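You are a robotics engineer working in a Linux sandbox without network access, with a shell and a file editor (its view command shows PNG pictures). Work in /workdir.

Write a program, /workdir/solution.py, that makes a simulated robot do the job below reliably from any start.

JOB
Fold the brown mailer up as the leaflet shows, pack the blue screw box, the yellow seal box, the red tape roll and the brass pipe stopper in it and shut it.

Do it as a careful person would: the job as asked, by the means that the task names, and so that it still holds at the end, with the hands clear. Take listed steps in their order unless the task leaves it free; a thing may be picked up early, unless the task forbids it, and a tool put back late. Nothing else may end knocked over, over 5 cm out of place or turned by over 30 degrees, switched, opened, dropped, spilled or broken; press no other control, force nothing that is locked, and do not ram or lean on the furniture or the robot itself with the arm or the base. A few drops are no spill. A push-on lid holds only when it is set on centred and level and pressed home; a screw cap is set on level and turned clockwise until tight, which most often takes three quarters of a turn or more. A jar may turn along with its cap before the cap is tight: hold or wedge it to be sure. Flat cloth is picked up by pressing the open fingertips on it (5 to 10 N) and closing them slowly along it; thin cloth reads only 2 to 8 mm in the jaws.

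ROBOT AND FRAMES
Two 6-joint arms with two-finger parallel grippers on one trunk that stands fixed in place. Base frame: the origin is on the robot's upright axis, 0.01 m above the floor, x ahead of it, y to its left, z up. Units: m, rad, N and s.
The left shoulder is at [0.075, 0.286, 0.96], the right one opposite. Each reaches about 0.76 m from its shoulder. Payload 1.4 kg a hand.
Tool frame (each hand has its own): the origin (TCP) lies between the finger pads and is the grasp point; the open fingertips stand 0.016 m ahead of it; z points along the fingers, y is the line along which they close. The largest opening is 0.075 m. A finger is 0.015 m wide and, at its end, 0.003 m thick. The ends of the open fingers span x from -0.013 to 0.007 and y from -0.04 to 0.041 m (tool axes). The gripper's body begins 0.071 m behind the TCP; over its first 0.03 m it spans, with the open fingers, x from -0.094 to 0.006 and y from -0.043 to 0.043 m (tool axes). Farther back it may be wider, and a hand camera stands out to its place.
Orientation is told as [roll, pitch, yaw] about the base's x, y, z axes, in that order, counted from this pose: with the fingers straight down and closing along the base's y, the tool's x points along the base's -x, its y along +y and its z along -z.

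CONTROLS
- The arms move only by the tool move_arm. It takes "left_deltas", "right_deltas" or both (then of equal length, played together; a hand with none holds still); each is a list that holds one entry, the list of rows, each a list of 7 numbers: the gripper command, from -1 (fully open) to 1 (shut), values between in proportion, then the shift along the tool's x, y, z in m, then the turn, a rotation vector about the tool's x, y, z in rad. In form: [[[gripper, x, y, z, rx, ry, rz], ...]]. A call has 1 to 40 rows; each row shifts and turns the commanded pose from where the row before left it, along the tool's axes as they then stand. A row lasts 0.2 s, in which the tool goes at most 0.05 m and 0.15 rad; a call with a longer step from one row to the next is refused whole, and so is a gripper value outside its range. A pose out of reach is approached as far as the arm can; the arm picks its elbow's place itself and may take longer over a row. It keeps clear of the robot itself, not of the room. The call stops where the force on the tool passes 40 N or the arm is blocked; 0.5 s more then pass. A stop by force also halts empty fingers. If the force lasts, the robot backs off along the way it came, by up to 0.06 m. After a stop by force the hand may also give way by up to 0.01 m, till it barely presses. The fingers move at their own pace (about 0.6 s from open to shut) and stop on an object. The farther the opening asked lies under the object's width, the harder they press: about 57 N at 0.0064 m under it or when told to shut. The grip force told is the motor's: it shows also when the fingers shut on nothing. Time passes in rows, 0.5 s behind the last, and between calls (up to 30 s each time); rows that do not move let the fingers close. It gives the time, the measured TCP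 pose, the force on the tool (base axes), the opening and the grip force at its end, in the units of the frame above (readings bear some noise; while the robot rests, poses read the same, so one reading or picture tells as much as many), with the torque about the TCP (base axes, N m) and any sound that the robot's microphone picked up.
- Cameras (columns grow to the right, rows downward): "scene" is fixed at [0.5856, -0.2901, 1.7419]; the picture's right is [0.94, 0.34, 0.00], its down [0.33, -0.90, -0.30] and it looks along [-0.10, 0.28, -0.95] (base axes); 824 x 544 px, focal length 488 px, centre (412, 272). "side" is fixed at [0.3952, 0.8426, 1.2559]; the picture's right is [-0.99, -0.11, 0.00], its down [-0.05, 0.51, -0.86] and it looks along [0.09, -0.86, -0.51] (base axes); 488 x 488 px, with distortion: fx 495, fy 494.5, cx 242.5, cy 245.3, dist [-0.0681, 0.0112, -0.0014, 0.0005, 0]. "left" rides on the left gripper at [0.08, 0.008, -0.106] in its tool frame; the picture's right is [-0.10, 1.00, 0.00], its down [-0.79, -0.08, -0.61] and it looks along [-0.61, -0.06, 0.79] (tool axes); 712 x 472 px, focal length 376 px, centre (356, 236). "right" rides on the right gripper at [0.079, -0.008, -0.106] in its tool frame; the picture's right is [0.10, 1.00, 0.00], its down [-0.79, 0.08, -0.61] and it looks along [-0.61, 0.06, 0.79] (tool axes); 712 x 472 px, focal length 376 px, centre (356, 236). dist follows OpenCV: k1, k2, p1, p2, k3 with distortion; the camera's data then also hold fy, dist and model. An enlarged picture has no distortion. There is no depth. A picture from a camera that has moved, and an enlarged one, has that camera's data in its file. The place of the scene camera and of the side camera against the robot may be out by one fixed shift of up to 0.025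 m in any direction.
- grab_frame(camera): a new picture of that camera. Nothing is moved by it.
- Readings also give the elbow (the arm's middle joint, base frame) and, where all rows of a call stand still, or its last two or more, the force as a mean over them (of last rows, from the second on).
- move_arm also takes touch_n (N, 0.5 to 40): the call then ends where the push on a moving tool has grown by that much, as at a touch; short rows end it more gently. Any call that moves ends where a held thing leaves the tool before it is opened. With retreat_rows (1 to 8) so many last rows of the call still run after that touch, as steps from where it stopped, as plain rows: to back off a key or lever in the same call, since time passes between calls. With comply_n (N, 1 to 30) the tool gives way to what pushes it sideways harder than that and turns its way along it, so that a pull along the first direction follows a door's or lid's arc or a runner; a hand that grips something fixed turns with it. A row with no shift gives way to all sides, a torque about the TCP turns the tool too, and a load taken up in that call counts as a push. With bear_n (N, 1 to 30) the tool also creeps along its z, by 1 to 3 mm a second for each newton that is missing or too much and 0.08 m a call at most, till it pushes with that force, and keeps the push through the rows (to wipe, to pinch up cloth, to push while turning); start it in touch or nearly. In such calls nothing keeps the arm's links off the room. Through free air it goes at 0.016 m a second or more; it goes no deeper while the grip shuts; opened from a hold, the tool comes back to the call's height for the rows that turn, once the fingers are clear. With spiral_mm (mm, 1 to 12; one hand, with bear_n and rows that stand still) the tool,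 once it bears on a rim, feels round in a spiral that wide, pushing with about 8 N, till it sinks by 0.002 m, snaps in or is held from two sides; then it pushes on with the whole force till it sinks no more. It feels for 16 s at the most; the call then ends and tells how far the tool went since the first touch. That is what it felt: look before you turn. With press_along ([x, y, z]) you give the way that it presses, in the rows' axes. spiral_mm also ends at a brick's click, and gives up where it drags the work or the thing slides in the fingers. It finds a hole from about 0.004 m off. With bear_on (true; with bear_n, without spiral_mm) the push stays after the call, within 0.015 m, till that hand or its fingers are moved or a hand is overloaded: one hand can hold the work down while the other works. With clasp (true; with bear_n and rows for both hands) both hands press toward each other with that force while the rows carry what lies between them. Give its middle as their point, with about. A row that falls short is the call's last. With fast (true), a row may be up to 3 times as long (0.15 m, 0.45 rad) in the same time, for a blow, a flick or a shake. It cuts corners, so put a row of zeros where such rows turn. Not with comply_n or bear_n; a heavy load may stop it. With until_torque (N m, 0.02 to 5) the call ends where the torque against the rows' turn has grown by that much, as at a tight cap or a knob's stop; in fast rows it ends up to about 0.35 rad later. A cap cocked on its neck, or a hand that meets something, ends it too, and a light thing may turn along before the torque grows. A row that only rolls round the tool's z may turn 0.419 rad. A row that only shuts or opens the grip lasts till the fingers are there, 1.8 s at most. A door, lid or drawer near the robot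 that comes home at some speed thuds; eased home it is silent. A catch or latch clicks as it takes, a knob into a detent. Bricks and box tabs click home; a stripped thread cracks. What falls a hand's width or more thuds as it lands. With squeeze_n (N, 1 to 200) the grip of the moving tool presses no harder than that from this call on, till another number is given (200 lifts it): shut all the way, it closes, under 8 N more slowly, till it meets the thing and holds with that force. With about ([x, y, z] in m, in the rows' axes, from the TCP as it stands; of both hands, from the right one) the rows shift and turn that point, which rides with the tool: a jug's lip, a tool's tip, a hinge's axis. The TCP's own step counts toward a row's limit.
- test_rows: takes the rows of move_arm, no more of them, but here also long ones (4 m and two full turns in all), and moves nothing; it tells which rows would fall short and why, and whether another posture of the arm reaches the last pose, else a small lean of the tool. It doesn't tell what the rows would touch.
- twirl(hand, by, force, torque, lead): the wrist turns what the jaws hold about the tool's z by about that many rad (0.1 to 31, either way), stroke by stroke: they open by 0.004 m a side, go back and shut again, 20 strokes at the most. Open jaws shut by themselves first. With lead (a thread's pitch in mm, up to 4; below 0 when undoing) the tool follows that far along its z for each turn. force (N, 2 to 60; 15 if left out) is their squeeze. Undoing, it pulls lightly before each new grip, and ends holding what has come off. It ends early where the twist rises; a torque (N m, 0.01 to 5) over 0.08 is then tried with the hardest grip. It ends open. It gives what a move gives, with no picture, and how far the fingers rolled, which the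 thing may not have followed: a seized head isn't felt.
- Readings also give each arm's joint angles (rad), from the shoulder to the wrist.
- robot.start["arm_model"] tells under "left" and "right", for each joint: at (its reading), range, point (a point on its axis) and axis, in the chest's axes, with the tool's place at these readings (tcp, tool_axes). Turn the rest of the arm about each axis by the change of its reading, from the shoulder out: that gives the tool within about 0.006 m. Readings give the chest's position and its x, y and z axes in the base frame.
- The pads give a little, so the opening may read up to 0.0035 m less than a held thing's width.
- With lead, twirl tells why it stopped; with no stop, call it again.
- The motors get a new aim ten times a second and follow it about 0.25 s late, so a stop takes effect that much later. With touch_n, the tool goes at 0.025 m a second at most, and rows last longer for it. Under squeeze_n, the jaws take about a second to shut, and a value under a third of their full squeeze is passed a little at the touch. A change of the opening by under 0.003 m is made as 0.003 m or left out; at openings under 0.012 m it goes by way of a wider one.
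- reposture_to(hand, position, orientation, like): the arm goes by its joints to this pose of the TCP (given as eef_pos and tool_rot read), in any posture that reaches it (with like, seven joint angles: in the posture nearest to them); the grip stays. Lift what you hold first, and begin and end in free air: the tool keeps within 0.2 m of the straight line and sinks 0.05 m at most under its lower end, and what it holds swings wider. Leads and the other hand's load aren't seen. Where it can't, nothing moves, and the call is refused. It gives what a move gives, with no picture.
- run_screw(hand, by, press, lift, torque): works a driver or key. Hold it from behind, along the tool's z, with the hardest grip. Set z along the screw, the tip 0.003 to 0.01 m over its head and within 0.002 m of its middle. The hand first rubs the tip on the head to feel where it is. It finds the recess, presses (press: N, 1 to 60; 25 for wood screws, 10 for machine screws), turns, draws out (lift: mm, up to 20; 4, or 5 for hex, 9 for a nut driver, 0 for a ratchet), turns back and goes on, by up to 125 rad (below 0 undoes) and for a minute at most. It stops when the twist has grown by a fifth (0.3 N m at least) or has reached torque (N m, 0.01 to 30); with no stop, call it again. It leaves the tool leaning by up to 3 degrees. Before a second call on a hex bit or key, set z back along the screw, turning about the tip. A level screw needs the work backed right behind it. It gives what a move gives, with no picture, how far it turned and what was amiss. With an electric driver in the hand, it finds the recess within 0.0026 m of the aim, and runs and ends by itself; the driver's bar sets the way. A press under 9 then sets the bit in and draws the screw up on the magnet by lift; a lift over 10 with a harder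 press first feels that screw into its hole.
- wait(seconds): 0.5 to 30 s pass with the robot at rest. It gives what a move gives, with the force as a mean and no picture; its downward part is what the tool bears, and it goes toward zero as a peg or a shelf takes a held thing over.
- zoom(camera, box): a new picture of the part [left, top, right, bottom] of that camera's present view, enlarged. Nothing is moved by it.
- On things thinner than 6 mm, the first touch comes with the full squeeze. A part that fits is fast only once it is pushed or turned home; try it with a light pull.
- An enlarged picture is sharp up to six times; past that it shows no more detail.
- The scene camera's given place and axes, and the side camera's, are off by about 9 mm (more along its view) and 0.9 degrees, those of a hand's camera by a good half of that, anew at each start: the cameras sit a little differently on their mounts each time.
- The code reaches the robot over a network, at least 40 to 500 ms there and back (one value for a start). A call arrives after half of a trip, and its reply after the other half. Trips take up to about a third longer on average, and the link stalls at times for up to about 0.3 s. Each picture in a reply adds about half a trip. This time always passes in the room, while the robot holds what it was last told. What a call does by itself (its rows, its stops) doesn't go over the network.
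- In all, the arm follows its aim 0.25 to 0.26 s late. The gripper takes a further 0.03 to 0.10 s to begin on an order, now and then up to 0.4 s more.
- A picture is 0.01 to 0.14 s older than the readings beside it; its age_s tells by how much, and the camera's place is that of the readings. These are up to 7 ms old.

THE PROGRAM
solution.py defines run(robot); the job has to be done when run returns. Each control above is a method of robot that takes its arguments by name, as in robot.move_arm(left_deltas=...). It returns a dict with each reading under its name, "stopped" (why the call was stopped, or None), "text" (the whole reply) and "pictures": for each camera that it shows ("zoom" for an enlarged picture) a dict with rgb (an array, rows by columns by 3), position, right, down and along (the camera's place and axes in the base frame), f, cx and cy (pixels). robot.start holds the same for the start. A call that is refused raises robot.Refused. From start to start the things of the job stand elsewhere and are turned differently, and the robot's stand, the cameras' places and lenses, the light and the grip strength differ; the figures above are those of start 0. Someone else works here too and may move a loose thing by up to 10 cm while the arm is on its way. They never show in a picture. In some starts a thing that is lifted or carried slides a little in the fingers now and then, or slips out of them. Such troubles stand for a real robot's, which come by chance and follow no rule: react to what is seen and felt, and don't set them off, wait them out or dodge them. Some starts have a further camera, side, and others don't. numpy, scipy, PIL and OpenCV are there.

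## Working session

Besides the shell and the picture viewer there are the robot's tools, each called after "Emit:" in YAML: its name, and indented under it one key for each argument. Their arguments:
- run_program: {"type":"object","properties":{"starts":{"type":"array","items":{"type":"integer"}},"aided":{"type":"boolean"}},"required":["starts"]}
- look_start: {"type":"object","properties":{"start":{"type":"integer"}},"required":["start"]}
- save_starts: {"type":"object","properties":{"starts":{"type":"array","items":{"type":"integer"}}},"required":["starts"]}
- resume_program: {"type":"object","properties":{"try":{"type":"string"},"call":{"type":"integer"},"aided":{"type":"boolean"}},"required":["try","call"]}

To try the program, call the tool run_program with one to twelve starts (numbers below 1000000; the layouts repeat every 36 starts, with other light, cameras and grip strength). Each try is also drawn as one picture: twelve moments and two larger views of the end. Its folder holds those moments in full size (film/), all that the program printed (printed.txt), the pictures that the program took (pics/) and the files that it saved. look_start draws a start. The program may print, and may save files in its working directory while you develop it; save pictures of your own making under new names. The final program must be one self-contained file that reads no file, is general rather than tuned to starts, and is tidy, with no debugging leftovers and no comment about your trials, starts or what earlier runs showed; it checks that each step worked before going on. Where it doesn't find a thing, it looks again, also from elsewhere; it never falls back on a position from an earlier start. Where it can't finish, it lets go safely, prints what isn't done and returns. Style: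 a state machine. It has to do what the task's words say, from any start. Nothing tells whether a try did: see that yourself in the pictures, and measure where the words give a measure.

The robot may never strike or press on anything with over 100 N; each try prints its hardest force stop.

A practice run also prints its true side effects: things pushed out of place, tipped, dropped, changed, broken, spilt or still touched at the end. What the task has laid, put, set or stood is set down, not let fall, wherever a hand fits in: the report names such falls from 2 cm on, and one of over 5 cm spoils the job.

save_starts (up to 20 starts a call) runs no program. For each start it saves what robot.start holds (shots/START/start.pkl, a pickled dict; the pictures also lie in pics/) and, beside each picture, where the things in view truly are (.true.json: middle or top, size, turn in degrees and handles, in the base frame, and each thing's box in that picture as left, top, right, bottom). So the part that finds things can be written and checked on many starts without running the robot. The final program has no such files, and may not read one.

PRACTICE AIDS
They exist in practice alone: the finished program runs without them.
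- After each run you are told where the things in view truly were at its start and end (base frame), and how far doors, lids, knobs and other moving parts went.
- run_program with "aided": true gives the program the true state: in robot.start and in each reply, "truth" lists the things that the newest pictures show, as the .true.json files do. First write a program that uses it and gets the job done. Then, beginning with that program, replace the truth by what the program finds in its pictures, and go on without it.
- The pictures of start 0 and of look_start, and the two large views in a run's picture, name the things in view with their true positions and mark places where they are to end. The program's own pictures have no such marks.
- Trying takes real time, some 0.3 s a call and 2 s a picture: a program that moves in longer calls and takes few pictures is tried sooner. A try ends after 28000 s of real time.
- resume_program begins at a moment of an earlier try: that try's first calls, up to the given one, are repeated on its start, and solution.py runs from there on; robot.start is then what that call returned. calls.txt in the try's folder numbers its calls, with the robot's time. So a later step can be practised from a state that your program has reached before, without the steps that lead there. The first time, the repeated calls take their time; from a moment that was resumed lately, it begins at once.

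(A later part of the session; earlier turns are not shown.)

Emit:
run_program:
  starts: [13,14,15,18,19,22,23,24,82]
  aided: true

```text
start 13: the program ran to its end; ended at 1518 s after 511 calls; force stops 0; side effects: none; picture: runs/104_start13/film.png
truly, at the start (base frame, m): brown mailer middle [0.274, 0.173, 0.745], turned -40.0 degrees; blue screw box middle [0.659, -0.024, 0.755], turned 66.0 degrees; brown mailer inside top [0.276, 0.176, 0.746], turned -40.0 degrees; yellow seal box middle [0.579, -0.052, 0.755], turned 66.0 degrees; red tape roll middle [0.685, -0.112, 0.755], turned 62.0 degrees; brass pipe stopper middle [0.728, -0.05, 0.757], turned 62.0 degrees; brown mailer right outer wall middle [0.371, 0.092, 0.745], turned to -0.0 degrees (shut 90.0, open 0.0); brown mailer front wall middle [0.217, 0.105, 0.745], turned to 0.0 degrees (shut 90.0, open 0.0); brown mailer right front ear middle [0.306, 0.032, 0.745], turned to -0.0 degrees (shut 90.0, open 0.0); brown mailer back wall middle [0.331, 0.242, 0.745], turned to -0.0 degrees (shut 90.0, open 0.0); brown mailer right wall top middle [0.398, 0.069, 0.745], turned to 0.0 degrees (shut 90.0, open 0.0); brown mailer right back ear middle [0.418, 0.167, 0.745], turned to 0.0 degrees (shut 90.0, open 0.0); brown mailer right inner wall middle [0.425, 0.047, 0.745], turned to 0.0 degrees (shut 90.0, open 0.0); brown mailer left outer wall middle [0.177, 0.254, 0.745], turned to -0.0 degrees (shut 90.0, open 0.0); brown mailer left front ear middle [0.129, 0.179, 0.745], turned to -0.0 degrees (shut 90.0, open 0.0); brown mailer left back ear middle [0.241, 0.314, 0.745], turned to 0.0 degrees (shut 90.0, open 0.0)
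truly, at the end (base frame, m): brown mailer middle [0.358, 0.042, 0.745], turned -97.0 degrees; blue screw box middle [0.382, 0.083, 0.754], turned 172.0 degrees; brown mailer inside top [0.362, 0.042, 0.746], turned -97.0 degrees; yellow seal box middle [0.374, -0.003, 0.754], turned -6.0 degrees; red tape roll middle [0.33, 0.033, 0.754], turned 113.0 degrees; brass pipe stopper middle [0.334, 0.092, 0.756], turned 83.0 degrees; brown mailer left front ear middle [0.337, 0.136, 0.776], turned to 89.5 degrees (shut 90.0, open 0.0); brown mailer left wall top middle [0.369, 0.132, 0.81], turned to 92.8 degrees (shut 90.0, open 0.0); brown mailer left outer wall middle [0.369, 0.135, 0.777], turned to 89.6 degrees (shut 90.0, open 0.0); brown mailer left inner wall middle [0.368, 0.128, 0.777], turned to 86.6 degrees (shut 90.0, open 0.0); brown mailer left lid wing middle [0.368, 0.118, 0.784], turned to 103.2 degrees (shut 90.0, open 0.0); brown mailer left back ear middle [0.399, 0.128, 0.775], turned to 89.5 degrees (shut 90.0, open 0.0); mailer leaflet middle [0.567, 0.45, 0.876], turned -49.0 degrees; brown mailer front wall middle [0.301, 0.049, 0.777], turned to 89.2 degrees (shut 90.0, open 0.0); brown mailer tuck flap middle [0.304, 0.049, 0.776], turned to 88.4 degrees (shut 90.0, open 0.0); brown mailer right wall top middle [0.346, -0.047, 0.81], turned to 90.7 degrees (shut 90.0, open 0.0)
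truly, parts that move: brown mailer right outer wall turns from 90 (shut) to 0 (open) degrees: -0 at the start, -0.1 to 90.4 on the way, 89.6 at the end; brown mailer front wall turns from 90 (shut) to 0 (open) degrees: 0 at the start, 0 to 146.7 on the way, 89.2 at the end; brown mailer right front ear turns from 90 (shut) to 0 (open) degrees: -0 at the start, -23.9 to 159.5 on the way, 89.5 at the end; brown mailer back wall turns from 90 (shut) to 0 (open) degrees: -0 at the start, -0.1 to 91.2 on the way, 91.2 at the end; brown mailer right wall top turns from 90 (shut) to 0 (open) degrees: 0 at the start, -2.9 to 94.1 on the way, 90.7 at the end; brown mailer right back ear turns from 90 (shut) to 0 (open) degrees: 0 at the start, 0 to 167.3 on the way, 89.5 at the end; brown mailer right inner wall turns from 90 (shut) to 0 (open) degrees: 0 at the start, 0 to 140.1 on the way, 88.7 at the end; brown mailer left outer wall turns from 90 (shut) to 0 (open) degrees: -0 at the start, -0.1 to 90.4 on the way, 89.6 at the end
Setback in lock_left_wall: the left hand does not hold what it should
The mailer is folded, packed and shut.

start 14: the program ran to its end; ended at 1425 s after 517 calls; force stops 0; side effects: none; picture: runs/104_start14/film.png
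truly, at the start (base frame, m): brown mailer middle [0.319, 0.146, 0.748], turned -68.0 degrees; blue screw box middle [0.603, -0.211, 0.758], turned -155.0 degrees; brown mailer inside top [0.322, 0.147, 0.749], turned -68.0 degrees; yellow seal box middle [0.682, -0.241, 0.758], turned -155.0 degrees; red tape roll middle [0.639, -0.127, 0.758], turned -159.0 degrees; brass pipe stopper middle [0.567, -0.146, 0.76], turned -159.0 degrees; brown mailer front wall middle [0.237, 0.112, 0.748], turned to 0.0 degrees (shut 90.0, open 0.0); brown mailer back wall middle [0.401, 0.18, 0.748], turned to -0.0 degrees (shut 90.0, open 0.0); brown mailer right outer wall middle [0.367, 0.029, 0.748], turned to -0.0 degrees (shut 90.0, open 0.0); brown mailer left outer wall middle [0.271, 0.262, 0.748], turned to -0.0 degrees (shut 90.0, open 0.0); brown mailer right front ear middle [0.282, 0.006, 0.748], turned to -0.0 degrees (shut 90.0, open 0.0); brown mailer left front ear middle [0.194, 0.219, 0.748], turned to -0.0 degrees (shut 90.0, open 0.0); brown mailer right back ear middle [0.444, 0.073, 0.748], turned to 0.0 degrees (shut 90.0, open 0.0); brown mailer left back ear middle [0.356, 0.286, 0.748], turned to 0.0 degrees (shut 90.0, open 0.0); brown mailer right wall top middle [0.381, -0.004, 0.748], turned to 0.0 degrees (shut 90.0, open 0.0); brown mailer left wall top middle [0.257, 0.295, 0.748], turned to 0.0 degrees (shut 90.0, open 0.0)
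truly, at the end (base frame, m): brown mailer middle [0.373, 0.036, 0.748], turned -98.0 degrees; blue screw box middle [0.397, 0.077, 0.757], turned 172.0 degrees; brown mailer inside top [0.377, 0.036, 0.749], turned -98.0 degrees; yellow seal box middle [0.392, -0.01, 0.757], turned 173.0 degrees; red tape roll middle [0.348, 0.025, 0.757], turned 160.0 degrees; brass pipe stopper middle [0.351, 0.087, 0.759], turned 141.0 degrees; brown mailer left front ear middle [0.354, 0.13, 0.779], turned to 89.5 degrees (shut 90.0, open 0.0); brown mailer left wall top middle [0.385, 0.125, 0.813], turned to 81.6 degrees (shut 90.0, open 0.0); brown mailer left outer wall middle [0.386, 0.129, 0.781], turned to 89.6 degrees (shut 90.0, open 0.0); brown mailer left inner wall middle [0.385, 0.122, 0.782], turned to 97.7 degrees (shut 90.0, open 0.0); brown mailer left lid wing middle [0.385, 0.112, 0.787], turned to 103.2 degrees (shut 90.0, open 0.0); brown mailer left back ear middle [0.416, 0.121, 0.778], turned to 89.5 degrees (shut 90.0, open 0.0); brown mailer front wall middle [0.317, 0.044, 0.78], turned to 89.2 degrees (shut 90.0, open 0.0); brown mailer tuck flap middle [0.32, 0.043, 0.779], turned to 88.3 degrees (shut 90.0, open 0.0); brown mailer right wall top middle [0.361, -0.053, 0.814], turned to 77.4 degrees (shut 90.0, open 0.0)
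truly, parts that move: brown mailer front wall turns from 90 (shut) to 0 (open) degrees: 0 at the start, 0 to 147.3 on the way, 89.2 at the end; brown mailer back wall turns from 90 (shut) to 0 (open) degrees: -0 at the start, -0.2 to 91.2 on the way, 91.1 at the end; brown mailer right outer wall turns from 90 (shut) to 0 (open) degrees: -0 at the start, -0.1 to 90.4 on the way, 89.7 at the end; brown mailer left outer wall turns from 90 (shut) to 0 (open) degrees: -0 at the start, -0.1 to 90.5 on the way, 89.6 at the end; brown mailer right front ear turns from 90 (shut) to 0 (open) degrees: -0 at the start, -25.7 to 159.5 on the way, 89.5 at the end; brown mailer left front ear turns from 90 (shut) to 0 (open) degrees: -0 at the start, -25.7 to 160 on the way, 89.5 at the end; brown mailer right back ear turns from 90 (shut) to 0 (open) degrees: 0 at the start, 0 to 165 on the way, 89.5 at the end; brown mailer left back ear turns from 90 (shut) to 0 (open) degrees: 0 at the start, 0 to 162.8 on the way, 89.5 at the end
The mailer is folded, packed and shut.

start 15: the program ran to its end; ended at 1671 s after 524 calls; force stops 0; side effects: none; picture: runs/104_start15/film.png
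truly, at the start (base frame, m): brown mailer middle [0.362, 0.045, 0.751], turned -73.0 degrees; blue screw box middle [0.676, -0.213, 0.761], turned -30.0 degrees; brown mailer inside top [0.365, 0.046, 0.752], turned -73.0 degrees; yellow seal box middle [0.656, -0.131, 0.761], turned -30.0 degrees; red tape roll middle [0.586, -0.231, 0.761], turned -34.0 degrees; brass pipe stopper middle [0.643, -0.279, 0.763], turned -34.0 degrees; brown mailer left outer wall middle [0.325, 0.166, 0.751], turned to -0.0 degrees (shut 90.0, open 0.0); brown mailer front wall middle [0.277, 0.019, 0.751], turned to 0.0 degrees (shut 90.0, open 0.0); brown mailer left front ear middle [0.244, 0.13, 0.751], turned to -0.0 degrees (shut 90.0, open 0.0); brown mailer left wall top middle [0.314, 0.2, 0.751], turned to 0.0 degrees (shut 90.0, open 0.0); brown mailer back wall middle [0.447, 0.071, 0.751], turned to -0.0 degrees (shut 90.0, open 0.0); brown mailer left back ear middle [0.412, 0.181, 0.751], turned to 0.0 degrees (shut 90.0, open 0.0); brown mailer right inner wall middle [0.419, -0.143, 0.751], turned to 0.0 degrees (shut 90.0, open 0.0); brown mailer right front ear middle [0.311, -0.09, 0.751], turned to -0.0 degrees (shut 90.0, open 0.0); brown mailer left inner wall middle [0.304, 0.234, 0.751], turned to 0.0 degrees (shut 90.0, open 0.0); brown mailer right wall top middle [0.409, -0.11, 0.751], turned to 0.0 degrees (shut 90.0, open 0.0)
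truly, at the end (base frame, m): brown mailer middle [0.351, 0.045, 0.751], turned -98.0 degrees; blue screw box middle [0.376, 0.089, 0.76], turned -7.0 degrees; brown mailer inside top [0.355, 0.044, 0.752], turned -98.0 degrees; yellow seal box middle [0.371, 0.004, 0.76], turned -7.0 degrees; red tape roll middle [0.328, 0.039, 0.76], turned 26.0 degrees; brass pipe stopper middle [0.334, 0.099, 0.762], turned 22.0 degrees; brown mailer left front ear middle [0.331, 0.138, 0.782], turned to 89.5 degrees (shut 90.0, open 0.0); brown mailer left wall top middle [0.363, 0.134, 0.816], turned to 92.6 degrees (shut 90.0, open 0.0); brown mailer left outer wall middle [0.363, 0.138, 0.784], turned to 89.6 degrees (shut 90.0, open 0.0); brown mailer left inner wall middle [0.362, 0.131, 0.784], turned to 86.7 degrees (shut 90.0, open 0.0); brown mailer left lid wing middle [0.362, 0.121, 0.79], turned to 103.2 degrees (shut 90.0, open 0.0); brown mailer left back ear middle [0.393, 0.13, 0.782], turned to 89.5 degrees (shut 90.0, open 0.0); brown mailer front wall middle [0.295, 0.052, 0.783], turned to 89.4 degrees (shut 90.0, open 0.0); brown mailer tuck flap middle [0.298, 0.052, 0.782], turned to 88.1 degrees (shut 90.0, open 0.0); brown mailer right wall top middle [0.339, -0.044, 0.816], turned to 91.6 degrees (shut 90.0, open 0.0)
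truly, parts that move: brown mailer left outer wall turns from 90 (shut) to 0 (open) degrees: -0 at the start, -0 to 90.5 on the way, 89.6 at the end; brown mailer front wall turns from 90 (shut) to 0 (open) degrees: 0 at the start, 0 to 147 on the way, 89.4 at the end; brown mailer left front ear turns from 90 (shut) to 0 (open) degrees: -0 at the start, -25 to 159.3 on the way, 89.5 at the end; brown mailer left wall top turns from 90 (shut) to 0 (open) degrees: 0 at the start, -2.6 to 94.1 on the way, 92.6 at the end; brown mailer back wall turns from 90 (shut) to 0 (open) degrees: -0 at the start, -0.2 to 91 on the way, 91 at the end; brown mailer left back ear turns from 90 (shut) to 0 (open) degrees: 0 at the start, 0 to 159.5 on the way, 89.5 at the end; brown mailer right inner wall turns from 90 (shut) to 0 (open) degrees: 0 at the start, 0 to 131.6 on the way, 87.8 at the end; brown mailer right front ear turns from 90 (shut) to 0 (open) degrees: -0 at the start, -25 to 159.2 on the way, 89.5 at the end
The mailer is folded, packed and shut.

start 18: the program ran to its end; ended at 1498 s after 512 calls; force stops 0; side effects: none; picture: runs/104_start18/film.png
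truly, at the start (base frame, m): brown mailer middle [0.334, 0.157, 0.754], turned -57.0 degrees; blue screw box middle [0.541, -0.129, 0.764], turned 156.0 degrees; brown mailer inside top [0.337, 0.159, 0.755], turned -57.0 degrees; yellow seal box middle [0.569, -0.209, 0.764], turned 156.0 degrees; red tape roll middle [0.628, -0.102, 0.764], turned 152.0 degrees; brass pipe stopper middle [0.566, -0.06, 0.766], turned 152.0 degrees; brown mailer front wall middle [0.259, 0.109, 0.754], turned to 0.0 degrees (shut 90.0, open 0.0); brown mailer right front ear middle [0.323, 0.013, 0.754], turned to -0.0 degrees (shut 90.0, open 0.0); brown mailer right outer wall middle [0.402, 0.052, 0.754], turned to -0.0 degrees (shut 90.0, open 0.0); brown mailer left front ear middle [0.198, 0.206, 0.754], turned to -0.0 degrees (shut 90.0, open 0.0); brown mailer back wall middle [0.409, 0.206, 0.754], turned to -0.0 degrees (shut 90.0, open 0.0); brown mailer left outer wall middle [0.265, 0.263, 0.754], turned to -0.0 degrees (shut 90.0, open 0.0); brown mailer right wall top middle [0.422, 0.022, 0.754], turned to 0.0 degrees (shut 90.0, open 0.0); brown mailer right back ear middle [0.47, 0.109, 0.754], turned to 0.0 degrees (shut 90.0, open 0.0); brown mailer left wall top middle [0.245, 0.293, 0.754], turned to 0.0 degrees (shut 90.0, open 0.0); brown mailer left back ear middle [0.345, 0.301, 0.754], turned to 0.0 degrees (shut 90.0, open 0.0)
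truly, at the end (base frame, m): brown mailer middle [0.355, 0.055, 0.754], turned -95.0 degrees; blue screw box middle [0.376, 0.096, 0.763], turned 174.0 degrees; brown mailer inside top [0.359, 0.054, 0.755], turned -95.0 degrees; yellow seal box middle [0.375, 0.012, 0.763], turned 174.0 degrees; red tape roll middle [0.332, 0.055, 0.763], turned 123.0 degrees; brass pipe stopper middle [0.332, 0.106, 0.765], turned 144.0 degrees; brown mailer left front ear middle [0.332, 0.148, 0.785], turned to 89.5 degrees (shut 90.0, open 0.0); brown mailer left wall top middle [0.363, 0.145, 0.82], turned to 81.1 degrees (shut 90.0, open 0.0); brown mailer left outer wall middle [0.363, 0.148, 0.787], turned to 89.6 degrees (shut 90.0, open 0.0); brown mailer left inner wall middle [0.363, 0.141, 0.788], turned to 98.2 degrees (shut 90.0, open 0.0); brown mailer left lid wing middle [0.363, 0.131, 0.793], turned to 103.2 degrees (shut 90.0, open 0.0); brown mailer left back ear middle [0.394, 0.142, 0.785], turned to 89.5 degrees (shut 90.0, open 0.0); brown mailer front wall middle [0.298, 0.06, 0.786], turned to 89.4 degrees (shut 90.0, open 0.0); brown mailer tuck flap middle [0.301, 0.06, 0.785], turned to 88.1 degrees (shut 90.0, open 0.0)
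truly, parts that move: brown mailer front wall turns from 90 (shut) to 0 (open) degrees: 0 at the start, 0 to 147.2 on the way, 89.4 at the end; brown mailer right front ear turns from 90 (shut) to 0 (open) degrees: -0 at the start, -25.2 to 160.2 on the way, 89.5 at the end; brown mailer right outer wall turns from 90 (shut) to 0 (open) degrees: -0 at the start, -0.1 to 90.4 on the way, 89.6 at the end; brown mailer left front ear turns from 90 (shut) to 0 (open) degrees: -0 at the start, -25.2 to 158.7 on the way, 89.5 at the end; brown mailer back wall turns from 90 (shut) to 0 (open) degrees: -0 at the start, -0 to 90.9 on the way, 90.9 at the end; brown mailer left outer wall turns from 90 (shut) to 0 (open) degrees: -0 at the start, -0.1 to 90.4 on the way, 89.6 at the end; brown mailer right wall top turns from 90 (shut) to 0 (open) degrees: 0 at the start, -2.9 to 94.6 on the way, 93 at the end; brown mailer right back ear turns from 90 (shut) to 0 (open) degrees: 0 at the start, 0 to 170.5 on the way, 89.6 at the end
The mailer is folded, packed and shut.

start 19: the program ran to its end; ended at 1577 s after 510 calls; force stops 0; side effects: none; picture: runs/104_start19/film.png
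truly, at the start (base frame, m): brown mailer middle [0.297, 0.177, 0.752], turned -34.0 degrees; blue screw box middle [0.648, -0.022, 0.762], turned 81.0 degrees; brown mailer inside top [0.299, 0.18, 0.753], turned -34.0 degrees; yellow seal box middle [0.578, -0.07, 0.762], turned 81.0 degrees; red tape roll middle [0.697, -0.099, 0.762], turned 77.0 degrees; brass pipe stopper middle [0.721, -0.029, 0.764], turned 77.0 degrees; brown mailer right front ear middle [0.343, 0.04, 0.752], turned to -0.0 degrees (shut 90.0, open 0.0); brown mailer front wall middle [0.247, 0.104, 0.752], turned to 0.0 degrees (shut 90.0, open 0.0); brown mailer right outer wall middle [0.401, 0.106, 0.752], turned to -0.0 degrees (shut 90.0, open 0.0); brown mailer back wall middle [0.347, 0.251, 0.752], turned to -0.0 degrees (shut 90.0, open 0.0); brown mailer right wall top middle [0.431, 0.086, 0.752], turned to 0.0 degrees (shut 90.0, open 0.0); brown mailer right back ear middle [0.441, 0.185, 0.752], turned to 0.0 degrees (shut 90.0, open 0.0); brown mailer left front ear middle [0.152, 0.169, 0.752], turned to -0.0 degrees (shut 90.0, open 0.0); brown mailer left outer wall middle [0.193, 0.248, 0.752], turned to -0.0 degrees (shut 90.0, open 0.0); brown mailer right inner wall middle [0.46, 0.066, 0.752], turned to 0.0 degrees (shut 90.0, open 0.0); brown mailer left back ear middle [0.251, 0.314, 0.752], turned to 0.0 degrees (shut 90.0, open 0.0)
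truly, at the end (base frame, m): brown mailer middle [0.362, 0.052, 0.752], turned -94.0 degrees; blue screw box middle [0.381, 0.096, 0.761], turned 176.0 degrees; brown mailer inside top [0.366, 0.051, 0.753], turned -94.0 degrees; yellow seal box middle [0.382, 0.007, 0.761], turned -176.0 degrees; red tape roll middle [0.341, 0.045, 0.761], turned 107.0 degrees; brass pipe stopper middle [0.338, 0.101, 0.763], turned 87.0 degrees; brown mailer left front ear middle [0.336, 0.144, 0.783], turned to 89.5 degrees (shut 90.0, open 0.0); brown mailer left wall top middle [0.368, 0.142, 0.817], turned to 92.5 degrees (shut 90.0, open 0.0); brown mailer left outer wall middle [0.368, 0.145, 0.784], turned to 89.6 degrees (shut 90.0, open 0.0); brown mailer left inner wall middle [0.368, 0.138, 0.784], turned to 86.9 degrees (shut 90.0, open 0.0); brown mailer left lid wing middle [0.368, 0.128, 0.791], turned to 103.2 degrees (shut 90.0, open 0.0); brown mailer front wall middle [0.305, 0.055, 0.784], turned to 89.2 degrees (shut 90.0, open 0.0); brown mailer right wall top middle [0.356, -0.038, 0.817], turned to 92.1 degrees (shut 90.0, open 0.0); brown mailer tuck flap middle [0.308, 0.055, 0.783], turned to 88.4 degrees (shut 90.0, open 0.0); brown mailer right front ear middle [0.324, -0.036, 0.783], turned to 89.5 degrees (shut 90.0, open 0.0); brown mailer right outer wall middle [0.356, -0.042, 0.784], turned to 89.6 degrees (shut 90.0, open 0.0)
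truly, parts that move: brown mailer right front ear turns from 90 (shut) to 0 (open) degrees: -0 at the start, -25.7 to 160 on the way, 89.5 at the end; brown mailer front wall turns from 90 (shut) to 0 (open) degrees: 0 at the start, 0 to 146.9 on the way, 89.2 at the end; brown mailer right outer wall turns from 90 (shut) to 0 (open) degrees: -0 at the start, -0 to 90.5 on the way, 89.6 at the end; brown mailer back wall turns from 90 (shut) to 0 (open) degrees: -0 at the start, -0.2 to 91.2 on the way, 91.2 at the end; brown mailer right wall top turns from 90 (shut) to 0 (open) degrees: 0 at the start, -2.9 to 94.2 on the way, 92.1 at the end; brown mailer right back ear turns from 90 (shut) to 0 (open) degrees: 0 at the start, 0 to 164.5 on the way, 89.5 at the end; brown mailer left front ear turns from 90 (shut) to 0 (open) degrees: -0 at the start, -24.3 to 159.1 on the way, 89.5 at the end; brown mailer left outer wall turns from 90 (shut) to 0 (open) degrees: -0 at the start, -0 to 90.4 on the way, 89.6 at the end
Setback in stand_flaps: the left hand does not hold what it should
The mailer is folded, packed and shut.

start 22: the program ran to its end; ended at 1591 s after 498 calls; force stops 0; side effects: none; picture: runs/104_start22/film.png
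truly, at the start (base frame, m): brown mailer middle [0.379, 0.079, 0.757], turned -75.0 degrees; blue screw box middle [0.622, -0.189, 0.767], turned -82.0 degrees; brown mailer inside top [0.383, 0.08, 0.758], turned -75.0 degrees; yellow seal box middle [0.675, -0.124, 0.767], turned -82.0 degrees; red tape roll middle [0.553, -0.129, 0.767], turned -86.0 degrees; brass pipe stopper middle [0.55, -0.204, 0.769], turned -86.0 degrees; brown mailer left front ear middle [0.264, 0.167, 0.757], turned to -0.0 degrees (shut 90.0, open 0.0); brown mailer front wall middle [0.293, 0.056, 0.757], turned to 0.0 degrees (shut 90.0, open 0.0); brown mailer left outer wall middle [0.345, 0.2, 0.757], turned to -0.0 degrees (shut 90.0, open 0.0); brown mailer left wall top middle [0.336, 0.235, 0.757], turned to 0.0 degrees (shut 90.0, open 0.0); brown mailer left inner wall middle [0.327, 0.269, 0.757], turned to 0.0 degrees (shut 90.0, open 0.0); brown mailer left back ear middle [0.433, 0.213, 0.757], turned to 0.0 degrees (shut 90.0, open 0.0); brown mailer back wall middle [0.465, 0.103, 0.757], turned to -0.0 degrees (shut 90.0, open 0.0); brown mailer right front ear middle [0.325, -0.055, 0.757], turned to -0.0 degrees (shut 90.0, open 0.0); brown mailer right outer wall middle [0.412, -0.043, 0.757], turned to -0.0 degrees (shut 90.0, open 0.0); brown mailer right back ear middle [0.494, -0.009, 0.757], turned to 0.0 degrees (shut 90.0, open 0.0)
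truly, at the end (base frame, m): brown mailer middle [0.359, 0.035, 0.757], turned -99.0 degrees; blue screw box middle [0.384, 0.077, 0.766], turned 170.0 degrees; brown mailer inside top [0.362, 0.034, 0.758], turned -99.0 degrees; yellow seal box middle [0.382, -0.003, 0.766], turned -98.0 degrees; red tape roll middle [0.331, 0.003, 0.766], turned -49.0 degrees; brass pipe stopper middle [0.339, 0.087, 0.768], turned -98.0 degrees; brown mailer left front ear middle [0.341, 0.129, 0.788], turned to 89.5 degrees (shut 90.0, open 0.0); brown mailer left wall top middle [0.373, 0.124, 0.821], turned to 92.8 degrees (shut 90.0, open 0.0); brown mailer left outer wall middle [0.373, 0.127, 0.789], turned to 89.6 degrees (shut 90.0, open 0.0); brown mailer left inner wall middle [0.372, 0.12, 0.789], turned to 86.6 degrees (shut 90.0, open 0.0); brown mailer left lid wing middle [0.372, 0.11, 0.796], turned to 103.2 degrees (shut 90.0, open 0.0); brown mailer left back ear middle [0.403, 0.119, 0.787], turned to 89.5 degrees (shut 90.0, open 0.0); brown mailer front wall middle [0.302, 0.044, 0.789], turned to 89.4 degrees (shut 90.0, open 0.0); brown mailer tuck flap middle [0.305, 0.043, 0.788], turned to 88.1 degrees (shut 90.0, open 0.0); brown mailer lid middle [0.359, 0.035, 0.819], turned to 91.5 degrees (shut 90.0, open 0.0); brown mailer right wall top middle [0.345, -0.054, 0.821], turned to 93.3 degrees (shut 90.0, open 0.0)
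truly, parts that move: brown mailer left front ear turns from 90 (shut) to 0 (open) degrees: -0 at the start, -23.7 to 158.8 on the way, 89.5 at the end; brown mailer front wall turns from 90 (shut) to 0 (open) degrees: 0 at the start, 0 to 146.6 on the way, 89.4 at the end; brown mailer left outer wall turns from 90 (shut) to 0 (open) degrees: -0 at the start, -0.1 to 90.4 on the way, 89.6 at the end; brown mailer left wall top turns from 90 (shut) to 0 (open) degrees: 0 at the start, -3.8 to 94.1 on the way, 92.8 at the end; brown mailer left inner wall turns from 90 (shut) to 0 (open) degrees: 0 at the start, 0 to 139.3 on the way, 86.6 at the end; brown mailer left back ear turns from 90 (shut) to 0 (open) degrees: 0 at the start, 0 to 159.9 on the way, 89.5 at the end; brown mailer back wall turns from 90 (shut) to 0 (open) degrees: -0 at the start, -0.2 to 90.9 on the way, 90.9 at the end; brown mailer right front ear turns from 90 (shut) to 0 (open) degrees: -0 at the start, -23.7 to 157.2 on the way, 89.5 at the end
The mailer is folded, packed and shut.

start 23: the program ran to its end; ended at 1226 s after 428 calls; force stops 0; side effects: order tray is still touched; picture: runs/104_start23/film.png
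truly, at the start (base frame, m): brown mailer middle [0.334, 0.185, 0.744], turned -73.0 degrees; blue screw box middle [0.65, -0.122, 0.755], turned -59.0 degrees; brown mailer inside top [0.337, 0.186, 0.746], turned -73.0 degrees; yellow seal box middle [0.672, -0.04, 0.755], turned -59.0 degrees; red tape roll middle [0.563, -0.095, 0.755], turned -63.0 degrees; brass pipe stopper middle [0.59, -0.164, 0.757], turned -63.0 degrees; brown mailer back wall middle [0.419, 0.211, 0.744], turned to -0.0 degrees (shut 90.0, open 0.0); brown mailer front wall middle [0.249, 0.159, 0.744], turned to 0.0 degrees (shut 90.0, open 0.0); brown mailer left outer wall middle [0.297, 0.305, 0.744], turned to -0.0 degrees (shut 90.0, open 0.0); brown mailer left back ear middle [0.384, 0.32, 0.744], turned to 0.0 degrees (shut 90.0, open 0.0); brown mailer right outer wall middle [0.37, 0.064, 0.744], turned to -0.0 degrees (shut 90.0, open 0.0); brown mailer left front ear middle [0.216, 0.269, 0.744], turned to -0.0 degrees (shut 90.0, open 0.0); brown mailer right back ear middle [0.451, 0.1, 0.744], turned to 0.0 degrees (shut 90.0, open 0.0); brown mailer left wall top middle [0.287, 0.34, 0.744], turned to 0.0 degrees (shut 90.0, open 0.0); brown mailer right front ear middle [0.283, 0.049, 0.744], turned to -0.0 degrees (shut 90.0, open 0.0); brown mailer lid middle [0.503, 0.236, 0.744], turned to -0.0 degrees (shut 90.0, open 0.0)
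truly, at the end (base frame, m): brown mailer middle [0.382, 0.123, 0.744], turned -93.0 degrees; blue screw box middle [0.643, -0.125, 0.755], turned -60.0 degrees; brown mailer inside top [0.386, 0.123, 0.746], turned -93.0 degrees; yellow seal box middle [0.668, -0.045, 0.755], turned -60.0 degrees; red tape roll middle [0.557, -0.096, 0.755], turned -64.0 degrees; brass pipe stopper middle [0.582, -0.166, 0.757], turned -64.0 degrees; green order tray middle [0.626, -0.101, 0.754], turned -64.0 degrees; brown mailer right lid wing middle [0.433, 0.014, 0.865], turned to 0.4 degrees (shut 90.0, open 0.0); brown mailer right back ear middle [0.408, 0.031, 0.776], turned to 89.5 degrees (shut 90.0, open 0.0); brown mailer right outer wall middle [0.376, 0.03, 0.777], turned to 89.6 degrees (shut 90.0, open 0.0); brown mailer right wall top middle [0.377, 0.033, 0.809], turned to 92.2 degrees (shut 90.0, open 0.0); brown mailer right inner wall middle [0.377, 0.037, 0.777], turned to 87.2 degrees (shut 90.0, open 0.0); brown mailer right front ear middle [0.345, 0.035, 0.775], turned to 89.5 degrees (shut 90.0, open 0.0); brown mailer back wall middle [0.438, 0.12, 0.777], turned to 89.9 degrees (shut 90.0, open 0.0); brown mailer lid middle [0.439, 0.12, 0.864], turned to -0.5 degrees (shut 90.0, open 0.0); brown mailer left front ear middle [0.356, 0.215, 0.775], turned to 89.5 degrees (shut 90.0, open 0.0)
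truly, parts that move: brown mailer back wall turns from 90 (shut) to 0 (open) degrees: -0 at the start, -0.2 to 90.6 on the way, 89.9 at the end; brown mailer front wall turns from 90 (shut) to 0 (open) degrees: 0 at the start, 0 to 147.1 on the way, 90.2 at the end; brown mailer left outer wall turns from 90 (shut) to 0 (open) degrees: -0 at the start, -0 to 90.4 on the way, 89.6 at the end; brown mailer left back ear turns from 90 (shut) to 0 (open) degrees: 0 at the start, 0 to 158.2 on the way, 89.5 at the end; brown mailer right outer wall turns from 90 (shut) to 0 (open) degrees: -0 at the start, -0.1 to 90.4 on the way, 89.6 at the end; brown mailer left front ear turns from 90 (shut) to 0 (open) degrees: -0 at the start, -25.1 to 159.4 on the way, 89.5 at the end; brown mailer right back ear turns from 90 (shut) to 0 (open) degrees: 0 at the start, 0 to 164 on the way, 89.5 at the end; brown mailer left wall top turns from 90 (shut) to 0 (open) degrees: 0 at the start, -3 to 94 on the way, 93.1 at the end
Setback in bring_tray: the right hand does not hold what it should
Setback in bring_tray: the right hand does not hold what it should
Setback in bring_tray: the right hand does not hold what it should
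Setback in bring_tray: the right hand does not hold what it should

start 24: the program ran to its end; ended at 2054 s after 656 calls; force stops 0; side effects: none; picture: runs/104_start24/film.png
truly, at the start (base frame, m): brown mailer middle [0.334, 0.247, 0.755], turned -66.0 degrees; blue screw box middle [0.651, 0.08, 0.765], turned 143.0 degrees; brown mailer inside top [0.337, 0.248, 0.756], turned -66.0 degrees; yellow seal box middle [0.661, -0.003, 0.765], turned 143.0 degrees; red tape roll middle [0.742, 0.088, 0.765], turned 139.0 degrees; brass pipe stopper middle [0.691, 0.142, 0.767], turned 139.0 degrees; brown mailer front wall middle [0.253, 0.21, 0.755], turned to 0.0 degrees (shut 90.0, open 0.0); brown mailer right front ear middle [0.3, 0.106, 0.755], turned to -0.0 degrees (shut 90.0, open 0.0); brown mailer right outer wall middle [0.385, 0.132, 0.755], turned to -0.0 degrees (shut 90.0, open 0.0); brown mailer left front ear middle [0.207, 0.316, 0.755], turned to -0.0 degrees (shut 90.0, open 0.0); brown mailer right wall top middle [0.4, 0.099, 0.755], turned to 0.0 degrees (shut 90.0, open 0.0); brown mailer back wall middle [0.415, 0.283, 0.755], turned to -0.0 degrees (shut 90.0, open 0.0); brown mailer left outer wall middle [0.282, 0.362, 0.755], turned to -0.0 degrees (shut 90.0, open 0.0); brown mailer right inner wall middle [0.414, 0.067, 0.755], turned to 0.0 degrees (shut 90.0, open 0.0); brown mailer right back ear middle [0.461, 0.177, 0.755], turned to 0.0 degrees (shut 90.0, open 0.0); brown mailer left wall top middle [0.268, 0.394, 0.755], turned to 0.0 degrees (shut 90.0, open 0.0)
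truly, at the end (base frame, m): brown mailer middle [0.383, 0.08, 0.755], turned -96.0 degrees; blue screw box middle [0.405, 0.125, 0.764], turned 172.0 degrees; yellow seal box middle [0.395, 0.035, 0.764], turned 178.0 degrees; red tape roll middle [0.353, 0.072, 0.764], turned 154.0 degrees; brass pipe stopper middle [0.355, 0.133, 0.766], turned 84.0 degrees; brown mailer left wall top middle [0.392, 0.17, 0.82], turned to 92.6 degrees (shut 90.0, open 0.0); brown mailer left outer wall middle [0.392, 0.173, 0.787], turned to 89.6 degrees (shut 90.0, open 0.0); brown mailer left lid wing middle [0.388, 0.156, 0.802], turned to 103.2 degrees (shut 90.0, open 0.0); brown mailer left inner wall middle [0.391, 0.166, 0.787], turned to 86.8 degrees (shut 90.0, open 0.0); brown mailer tuck flap middle [0.329, 0.085, 0.802], turned to 96.2 degrees (shut 90.0, open 0.0); brown mailer left back ear middle [0.422, 0.166, 0.785], turned to 89.5 degrees (shut 90.0, open 0.0); brown mailer front wall middle [0.326, 0.086, 0.787], turned to 89.5 degrees (shut 90.0, open 0.0); brown mailer lid middle [0.383, 0.08, 0.825], turned to 82.8 degrees (shut 90.0, open 0.0)
truly, parts that move: brown mailer front wall turns from 90 (shut) to 0 (open) degrees: 0 at the start, 0 to 147 on the way, 89.5 at the end; brown mailer right front ear turns from 90 (shut) to 0 (open) degrees: -0 at the start, -24.7 to 159.5 on the way, 89.5 at the end; brown mailer right outer wall turns from 90 (shut) to 0 (open) degrees: -0 at the start, -0.1 to 90.4 on the way, 89.6 at the end; brown mailer left front ear turns from 90 (shut) to 0 (open) degrees: -0 at the start, -24.7 to 160 on the way, 89.5 at the end; brown mailer right wall top turns from 90 (shut) to 0 (open) degrees: 0 at the start, -2.7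 to 84.7 on the way, 82 at the end; brown mailer back wall turns from 90 (shut) to 0 (open) degrees: -0 at the start, -0.2 to 91.2 on the way, 91.2 at the end; brown mailer left outer wall turns from 90 (shut) to 0 (open) degrees: -0 at the start, -0.1 to 90.4 on the way, 89.6 at the end; brown mailer right inner wall turns from 90 (shut) to 0 (open) degrees: 0 at the start, 0 to 138.6 on the way, 97.3 at the end
Setback in seat_lid: the lid does not stay shut
Setback in seat_lid: the lid does not stay shut
Setback in seat_lid: the lid does not stay shut
Setback in seat_lid: the lid does not stay shut

start 82: the program ran to its end; ended at 1540 s after 479 calls; force stops 0; side effects: none; picture: runs/104_start82/film.png
truly, at the start (base frame, m): brown mailer middle [0.298, 0.148, 0.757], turned -59.0 degrees; blue screw box middle [0.659, -0.074, 0.767], turned -60.0 degrees; brown mailer inside top [0.301, 0.15, 0.758], turned -59.0 degrees; yellow seal box middle [0.682, 0.006, 0.767], turned -60.0 degrees; red tape roll middle [0.572, -0.046, 0.767], turned -64.0 degrees; brass pipe stopper middle [0.598, -0.116, 0.769], turned -64.0 degrees; brown mailer back wall middle [0.374, 0.194, 0.757], turned to -0.0 degrees (shut 90.0, open 0.0); brown mailer left back ear middle [0.313, 0.292, 0.757], turned to 0.0 degrees (shut 90.0, open 0.0); brown mailer left outer wall middle [0.233, 0.256, 0.757], turned to -0.0 degrees (shut 90.0, open 0.0); brown mailer lid middle [0.449, 0.239, 0.757], turned to -0.0 degrees (shut 90.0, open 0.0); brown mailer left lid wing middle [0.394, 0.33, 0.757], turned to 0.0 degrees (shut 90.0, open 0.0); brown mailer left wall top middle [0.214, 0.286, 0.757], turned to 0.0 degrees (shut 90.0, open 0.0); brown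 mailer right back ear middle [0.433, 0.095, 0.757], turned to 0.0 degrees (shut 90.0, open 0.0); brown mailer front wall middle [0.222, 0.102, 0.757], turned to 0.0 degrees (shut 90.0, open 0.0); brown mailer left front ear middle [0.163, 0.201, 0.757], turned to -0.0 degrees (shut 90.0, open 0.0); brown mailer left inner wall middle [0.196, 0.316, 0.757], turned to 0.0 degrees (shut 90.0, open 0.0)
truly, at the end (base frame, m): brown mailer middle [0.351, 0.033, 0.757], turned -102.0 degrees; blue screw box middle [0.38, 0.079, 0.766], turned -10.0 degrees; brown mailer inside top [0.355, 0.032, 0.758], turned -102.0 degrees; yellow seal box middle [0.38, 0.0, 0.766], turned -100.0 degrees; red tape roll middle [0.319, 0.002, 0.766], turned -46.0 degrees; brass pipe stopper middle [0.337, 0.086, 0.768], turned -43.0 degrees; brown mailer left front ear middle [0.339, 0.128, 0.788], turned to 89.5 degrees (shut 90.0, open 0.0); brown mailer left wall top middle [0.37, 0.121, 0.822], turned to 79.0 degrees (shut 90.0, open 0.0); brown mailer left outer wall middle [0.371, 0.125, 0.789], turned to 89.7 degrees (shut 90.0, open 0.0); brown mailer left inner wall middle [0.369, 0.118, 0.791], turned to 100.2 degrees (shut 90.0, open 0.0); brown mailer left lid wing middle [0.369, 0.108, 0.796], turned to 103.2 degrees (shut 90.0, open 0.0); mailer leaflet middle [0.525, 0.52, 0.888], turned -32.0 degrees; brown mailer left back ear middle [0.4, 0.115, 0.787], turned to 89.5 degrees (shut 90.0, open 0.0); brown mailer front wall middle [0.295, 0.045, 0.789], turned to 89.4 degrees (shut 90.0, open 0.0); brown mailer tuck flap middle [0.298, 0.045, 0.788], turned to 88.1 degrees (shut 90.0, open 0.0); brown mailer lid middle [0.352, 0.033, 0.819], turned to 91.5 degrees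 (shut 90.0, open 0.0)
truly, parts that move: brown mailer back wall turns from 90 (shut) to 0 (open) degrees: -0 at the start, -0.2 to 90.9 on the way, 90.9 at the end; brown mailer left back ear turns from 90 (shut) to 0 (open) degrees: 0 at the start, 0 to 164.6 on the way, 89.5 at the end; brown mailer left outer wall turns from 90 (shut) to 0 (open) degrees: -0 at the start, -0.1 to 90.4 on the way, 89.7 at the end; brown mailer lid turns from 90 (shut) to 0 (open) degrees: -0 at the start, -1.2 to 91.5 on the way, 91.5 at the end; brown mailer left lid wing turns from 90 (shut) to 0 (open) degrees: 0 at the start, 0 to 172 on the way, 103.2 at the end; brown mailer left wall top turns from 90 (shut) to 0 (open) degrees: 0 at the start, -3.6 to 81.2 on the way, 79 at the end; brown mailer right back ear turns from 90 (shut) to 0 (open) degrees: 0 at the start, 0 to 169.7 on the way, 89.5 at the end; brown mailer front wall turns from 90 (shut) to 0 (open) degrees: 0 at the start, 0 to 146.2 on the way, 89.4 at the end
The mailer is folded, packed and shut.
```

```bash
cd /workdir; for s in 14 18 82 24 13; do echo "-- $s"; grep -E 'roll|pump|press|click' runs/104_start$s/log.txt | sed 's/ @.*//; s/  */ /g' | cut -c1-110; done
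```

```text
-- 14
S48 c269 roll lfe95 riw124 rwt52
S49 c274 press 9 18 [-12.6 -66.4 68.3] [ -5.1 0.9 -20.1] lfe95 riw110 rwt69
S50 c277 press 9 24 [-11.9 -67.3 67.2] [ -3.8 0.5 -26.8] lfe95 riw110 rwt69
S51 c280 press 9 27 [-10.1 -68.9 63.2] [ -6.3 0. -26.5] lfe95 riw110 rwt69
S52 c283 press 9 30 [-12.1 -66.9 66. ] [ -5.1 -1.2 -31.6] lfe95 riw110 rwt69
S53 c286 press 9 33 [-12.3 -67.2 65.9] [ -5.1 0.1 -37.4] lfe95 riw110 rwt69
S54 c291 press 11 18 [-14.3 -63.9 68.1] [ -1.2 -3.1 -21.3] lbe88 lfe95 riw102 rwt78
 c292 heard click, click
S55 c294 press 11 24 [-14.3 -64.2 67.4] [ -2.7 -3.1 -26.3] lbe88 lfe95 riw100 rwt80
S58 c318 roll liw125 lwt51 riw101 rwt79
S59 c324 press 9 18 [-9.2 59.9 69.5] [ -0.9 3.9 -11.4] liw116 lwt63 riw101 rwt79
S60 c327 press 9 24 [-10.6 58.7 69.8] [ -1. 4.5 -15.5] liw112 lwt66 riw101 rwt79
S61 c330 press 9 27 [-10.2 59.6 68.8] [ -2.4 1.8 -22.2] liw110 lwt69 riw101 rwt79
S62 c334 press 9 30 [-11.4 59.7 68.2] [ -1.3 4.4 -23. ] liw109 lwt69 riw101 rwt79
S63 c337 press 9 33 [-12.1 59.9 68.1] [ 0.4 6.8 -24.3] liw108 lwt69 riw101 rwt79
S64 c340 press 9 36 [-11.4 60. 66.9] [ -0.5 8.1 -25. ] liw108 lwt69 riw101 rwt79
S65 c345 press 11 18 [-10.7 60.2 67.8] [-1.1 5.6 -9.5] liw106 lwt74 riw101 rwt79
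S66 c348 press 11 24 [-12.7 57.8 69.1] [ -0.3 5.2 -13.3] liw104 lwt76 riw101 rwt79
 c349 heard click, click
S67 c351 press 11 27 [-11.8 59.3 67.7] [ -2.6 3.3 -18.7] liw101 lwt80 riw101 rwt79
S68 c354 press 11 30 [-12.2 59.2 67.3] [ -1.5 5.1 -22.4] liw98 lwt82 riw101 rwt79
S69 c357 press 11 33 [-13.2 58.2 68.9] [ -1.8 6.9 -22.8] liw98 lwt83 riw101 rwt79
S70 c360 press 11 36 [-12.8 58.7 67.6] [ -1.6 6.6 -23.4] liw98 lwt83 riw101 rwt79
grip red tape roll right 22 47 47 45.2 0.6 3.9 2.3 0 d -2 -3 0
-- 18
S52 c315 roll lfe94 riw122 rwt54
 c318 heard click, click
S53 c320 press 9 18 [-12.5 -62.2 68.1] [ -1.1 -0.7 -19.6] lfe94 riw99 rwt82
S54 c323 press 9 24 [-12.9 -61.8 67. ] [ -2.9 -1.4 -23.3] lfe94 riw88 rwt93
S55 c326 press 9 27 [-12.5 -62.1 67.5] [ -3.7 -1.1 -27.9] lfe94 riw86 rwt94
S58 c350 roll liw123 lwt52 riw86 rwt94
 c353 heard click, click
S59 c355 press 9 18 [-7.5 57.2 68.6] [ -4.4 -0.4 -19.3] liw100 lwt80 riw86 rwt95
S60 c358 press 9 24 [-6.6 58.7 67.5] [ -6.3 0.5 -24.4] liw98 lwt82 riw86 rwt95
grip red tape roll right 22 47 47 45.5 0.7 6.3 1.6 -1 d -3 -4 0
-- 82
S46 c269 roll lfe95 riw123 rwt53
 c272 heard click, click
S47 c274 press 9 18 [-10.8 -62.4 68.7] [ -1.6 1.5 -21.5] lfe95 riw99 rwt81
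S48 c277 press 9 24 [-11.2 -61.3 69.1] [ -2. 0.8 -26.2] lfe95 riw94 rwt87
S51 c302 roll liw122 lwt55 riw93 rwt87
S52 c307 press 9 18 [-10. 61.3 69.7] [ -0.6 0.9 -15.6] liw112 lwt67 riw93 rwt87
 c308 heard click, click
S53 c310 press 9 24 [-11.7 59.8 69.2] [ -1.5 1.6 -21.1] liw100 lwt80 riw93 rwt87
S54 c313 press 9 27 [-11.3 61.3 68.1] [ -1.4 2.4 -24.5] liw99 lwt81 riw93 rwt87
grip red tape roll left 22 47 47 47.4 4.6 1.8 1.5 -2 d 0 -1 0
-- 24
S56 c400 roll lbe88 lfe95 riw123 rwt52
S57 c405 press 9 18 [-14.1 -60.1 68.9] [ -4.3 -1.4 -22.6] lbe88 lfe95 riw110 rwt69
S58 c408 press 9 24 [-14.1 -61.1 68. ] [ -2. -0.3 -27.7] lbe88 lfe95 riw110 rwt69
S59 c411 press 9 27 [-13.8 -62.2 64.9] [ -2.5 -0.9 -29.4] lbe88 lfe95 riw110 rwt69
S60 c414 press 9 30 [-13.5 -61.9 64.9] [ -4.2 0.7 -35.3] lbe88 lfe95 riw110 rwt69
 c417 heard click, click
S61 c419 press 11 18 [-15.1 -56.2 68. ] [ -4.2 -0.1 -22.3] lbe88 lfe94 riw100 rwt80
S62 c423 press 11 24 [-17.1 -55.8 68.1] [ -1.2 -5.9 -24. ] lfe94 riw96 rwt84
S65 c448 roll liw123 lwt53 riw97 rwt84
 c451 heard click, click
S66 c453 press 9 18 [-10.4 64.2 68.5] [ -1.2 1.7 -12.4] liw100 lwt80 riw97 rwt84
S67 c456 press 9 24 [-11. 64.2 68.3] [ -1.4 3.1 -18.3] liw97 lwt83 riw97 rwt84
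S68 c459 press 9 27 [-11.5 63.2 67.8] [ -2.2 2.3 -22.8] liw88 lwt92 riw97 rwt84
S69 c462 press 9 30 [-11.7 63.8 67.2] [ -2.5 1.9 -25.3] liw86 lwt94 riw97 rwt84
grip red tape roll left 30 47 47 47.3 4.2 2.3 1.3 -4 d -0 -2 0
-- 13
S47 c283 roll lbe88 lfe94 riw124 rwt50
 c286 heard click, click
S48 c288 press 9 18 [-11.7 -60.4 66.2] [ -2.3 0.2 -18.2] lbe88 lfe94 riw97 rwt83
S49 c291 press 9 24 [-12.4 -59.8 65. ] [ -2.9 -0.3 -24. ] lbe88 lfe94 riw86 rwt94
S54 c331 roll liw124 lwt51 riw88 rwt92
 c334 heard click, click
S55 c337 press 9 18 [-9.9 53.8 68.1] [ -2. 5.2 -14.9] liw100 lwt81 rwt92
S56 c340 press 9 24 [-10.7 53.2 68. ] [ -3. 3. -21.3] liw97 lwt83 rwt92
S57 c343 press 9 27 [-10.3 54. 67.1] [ -1.5 2.2 -21. ] liw93 lwt87 rwt92
S58 c346 press 9 30 [-10.6 53.7 66.5] [ -1.8 3.7 -25. ] liw86 lwt94 riw88 rwt92
grip red tape roll left 22 47 47 46.2 0.9 4.5 3.6 -1 d 1 1 0
```

```bash
cd /workdir && for s in 15 19 22 23; do echo "-- $s"; grep -A1 -E 'click' runs/104_start$s/log.txt | grep press | sed 's/ @.*//; s/  */ /g' | cut -c1-110; done; ./sl 104_start23 bring_tray 16 170; ./sl 104_start24 fold_right_wing 36 230
```

```text
-- 15
S54 c311 press 9 18 [ -9.3 -59.6 68. ] [ -1.1 0.4 -19.9] lfe94 riw97 rwt84
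S60 c346 press 9 24 [-8.9 66. 69.2] [ -2.1 1.9 -19.8] liw100 lwt80 riw87 rwt93
-- 19
S53 c298 press 9 18 [-10.1 -65. 65.8] [ -1.9 -1.6 -16.4] lbe87 lfe94 riw97 rwt84
S60 c337 press 9 24 [-8.1 65.2 68.8] [ -3.4 3.9 -16.6] liw100 lwt80 riw87 rwt94
-- 22
S54 c336 press 9 18 [-7. 55.7 69. ] [ -3.2 4.8 -16.4] liw100 lwt80 riw86 rwt95
-- 23
S50 c315 press 9 18 [-13. -59.9 67.1] [ -2.7 1.4 -18.8] lfe94 riw98 rwt82
S57 c354 press 9 24 [-9.6 59.3 68.5] [ -3.3 3.2 -17.3] liw100 lwt80 riw87 rwt93
== 365 bring_tray
V60 c368 0.86/345 d -1 -1 -0 -1 | liw86 lwt93
bring 394 106 -83 -> 375 106 -96 0.14
tow 1 left 0 0.54
V61 c385 0.79/274 d 1 -3 0 0 | liw86 lwt93
tray 613 -124 -> 513 -92 right 0 0.38
!! 387 the right hand does not hold what it should
   at bring_tray fetch_tray draw_tray draw take expect
S62 c389 failed riw87 rwt92 @-18 8 -2 y3 t0
== 392 bring_tray
V63 c393 0.82/282 d -0 0 -0 0 | liw86 lwt93
tray 614 -122 -> 524 -106 right 0 0.49
!! 400 the right hand does not hold what it should
   at bring_tray fetch_tray draw_tray draw take expect
S64 c402 failed riw87 rwt92 @-18 8 -2 y3 t0
== 405 bring_tray
== 557 fold_right_wing
V80 c558 0.84/287 d -0 -0 0 -0 | liw86 lwt93
bring 361 253 -39 -> 370 82 -74 0.22
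tow 1 left 0 0.49
V81 c565 0.83/235 d 2 -1 0 0 | liw86 lwt93
choose right 1 -48 82 57 108 ease 0.23 | -1 20 -55 -56
S82 c570 sweep liw86 lwt93 rlw172 rwt82 @-0 10 -1 y1 t0
== 574 fold_tuck
V83 c577 0.84/216 d 1 -0 0 -1 | liw86 lwt93
choose right 1 46 45 57 175 ease 0.21 | -1 30 -55 -56
S84 c584 tuck liw87 lwt93 rlw102 rwt82 tf75 @-1 10 -1 y1 t0
== 588 shut_box
V85 c590 0.71/227 d -1 -1 -0 -0 | liw87 lwt93 tf43
bring 363 78 -74 -> 370 82 -98 0.25
tow 1 left 0 0.50
V86 c597 0.80/327 d -1 -2 0 0 | liw87 lwt93 tf43
choose left -1 48 -82 57 108 ease 0.27 | 1 -20 55 -56 | -1 44 25 57
S87 c602 sweep llw172 lwt93 riw97 rwt82 @-4 9 -1 y1 t0
tuck -1 44 0.36
S88 c610 V liw87 llw172 lwt93 l3 rlw102 rwt82 tf115 @-2 9 -1 y2 t0
  c613 STOP stopped in row 12 (right hand): the held thing left the tool; the commanded pose is now the measured one
S89 c615 lower [ 3.8 -0.2  3.4] llw103 lwt93 l57 riw97 rlw102 rwt82 tf111 @-3 13 -1 y3 t0
S90 c617 lower lwt93 l85 riw97 rlw102 rwt82 tf94 @2 12 -1 y2 t0
== 618 seat_lid
V91 c621 0.89/282 d 6 3 0 1 | liw87 llw103 lwt93 l84 tf94
choose left -1 0 0 -30 65 ease 0.33
S92 c625 home [-1.1 -3.6  8. ] [ -0.3  -0.5 -32.4] liw87 llw103 lwt93 l83 rlw102 rwt82 tf96 @-5 10 -1 y0 t0
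V93 c628 0.60/207 d -1 -0 -0 0 | liw87 llw103 lwt93 l83 tf96
V94 c628 0.47/130 d -1 -0 -0 -0 | liw87 llw103 lwt93 l83 tf96
V95 c628 0.48/132 d -1 -0 -0 0 | liw87 llw103 lwt93 l83 tf96
V96 c628 0.52/143 d 0 -0 -0 -0 | liw87 llw103 lwt93 l83 tf96
V97 c628 0.64/185 d -1 -0 -0 0 | liw87 llw103 lwt93 l83 tf96
V98 c628 0.79/250 d -0 -0 -0 0 | liw87 llw103 lwt93 l83 tf96
!! 628 the lid does not stay shut
   at seat_lid
S99 c629 failed liw87 llw103 lwt93 l83 tf96 @-5 10 -1 y0 t0
```

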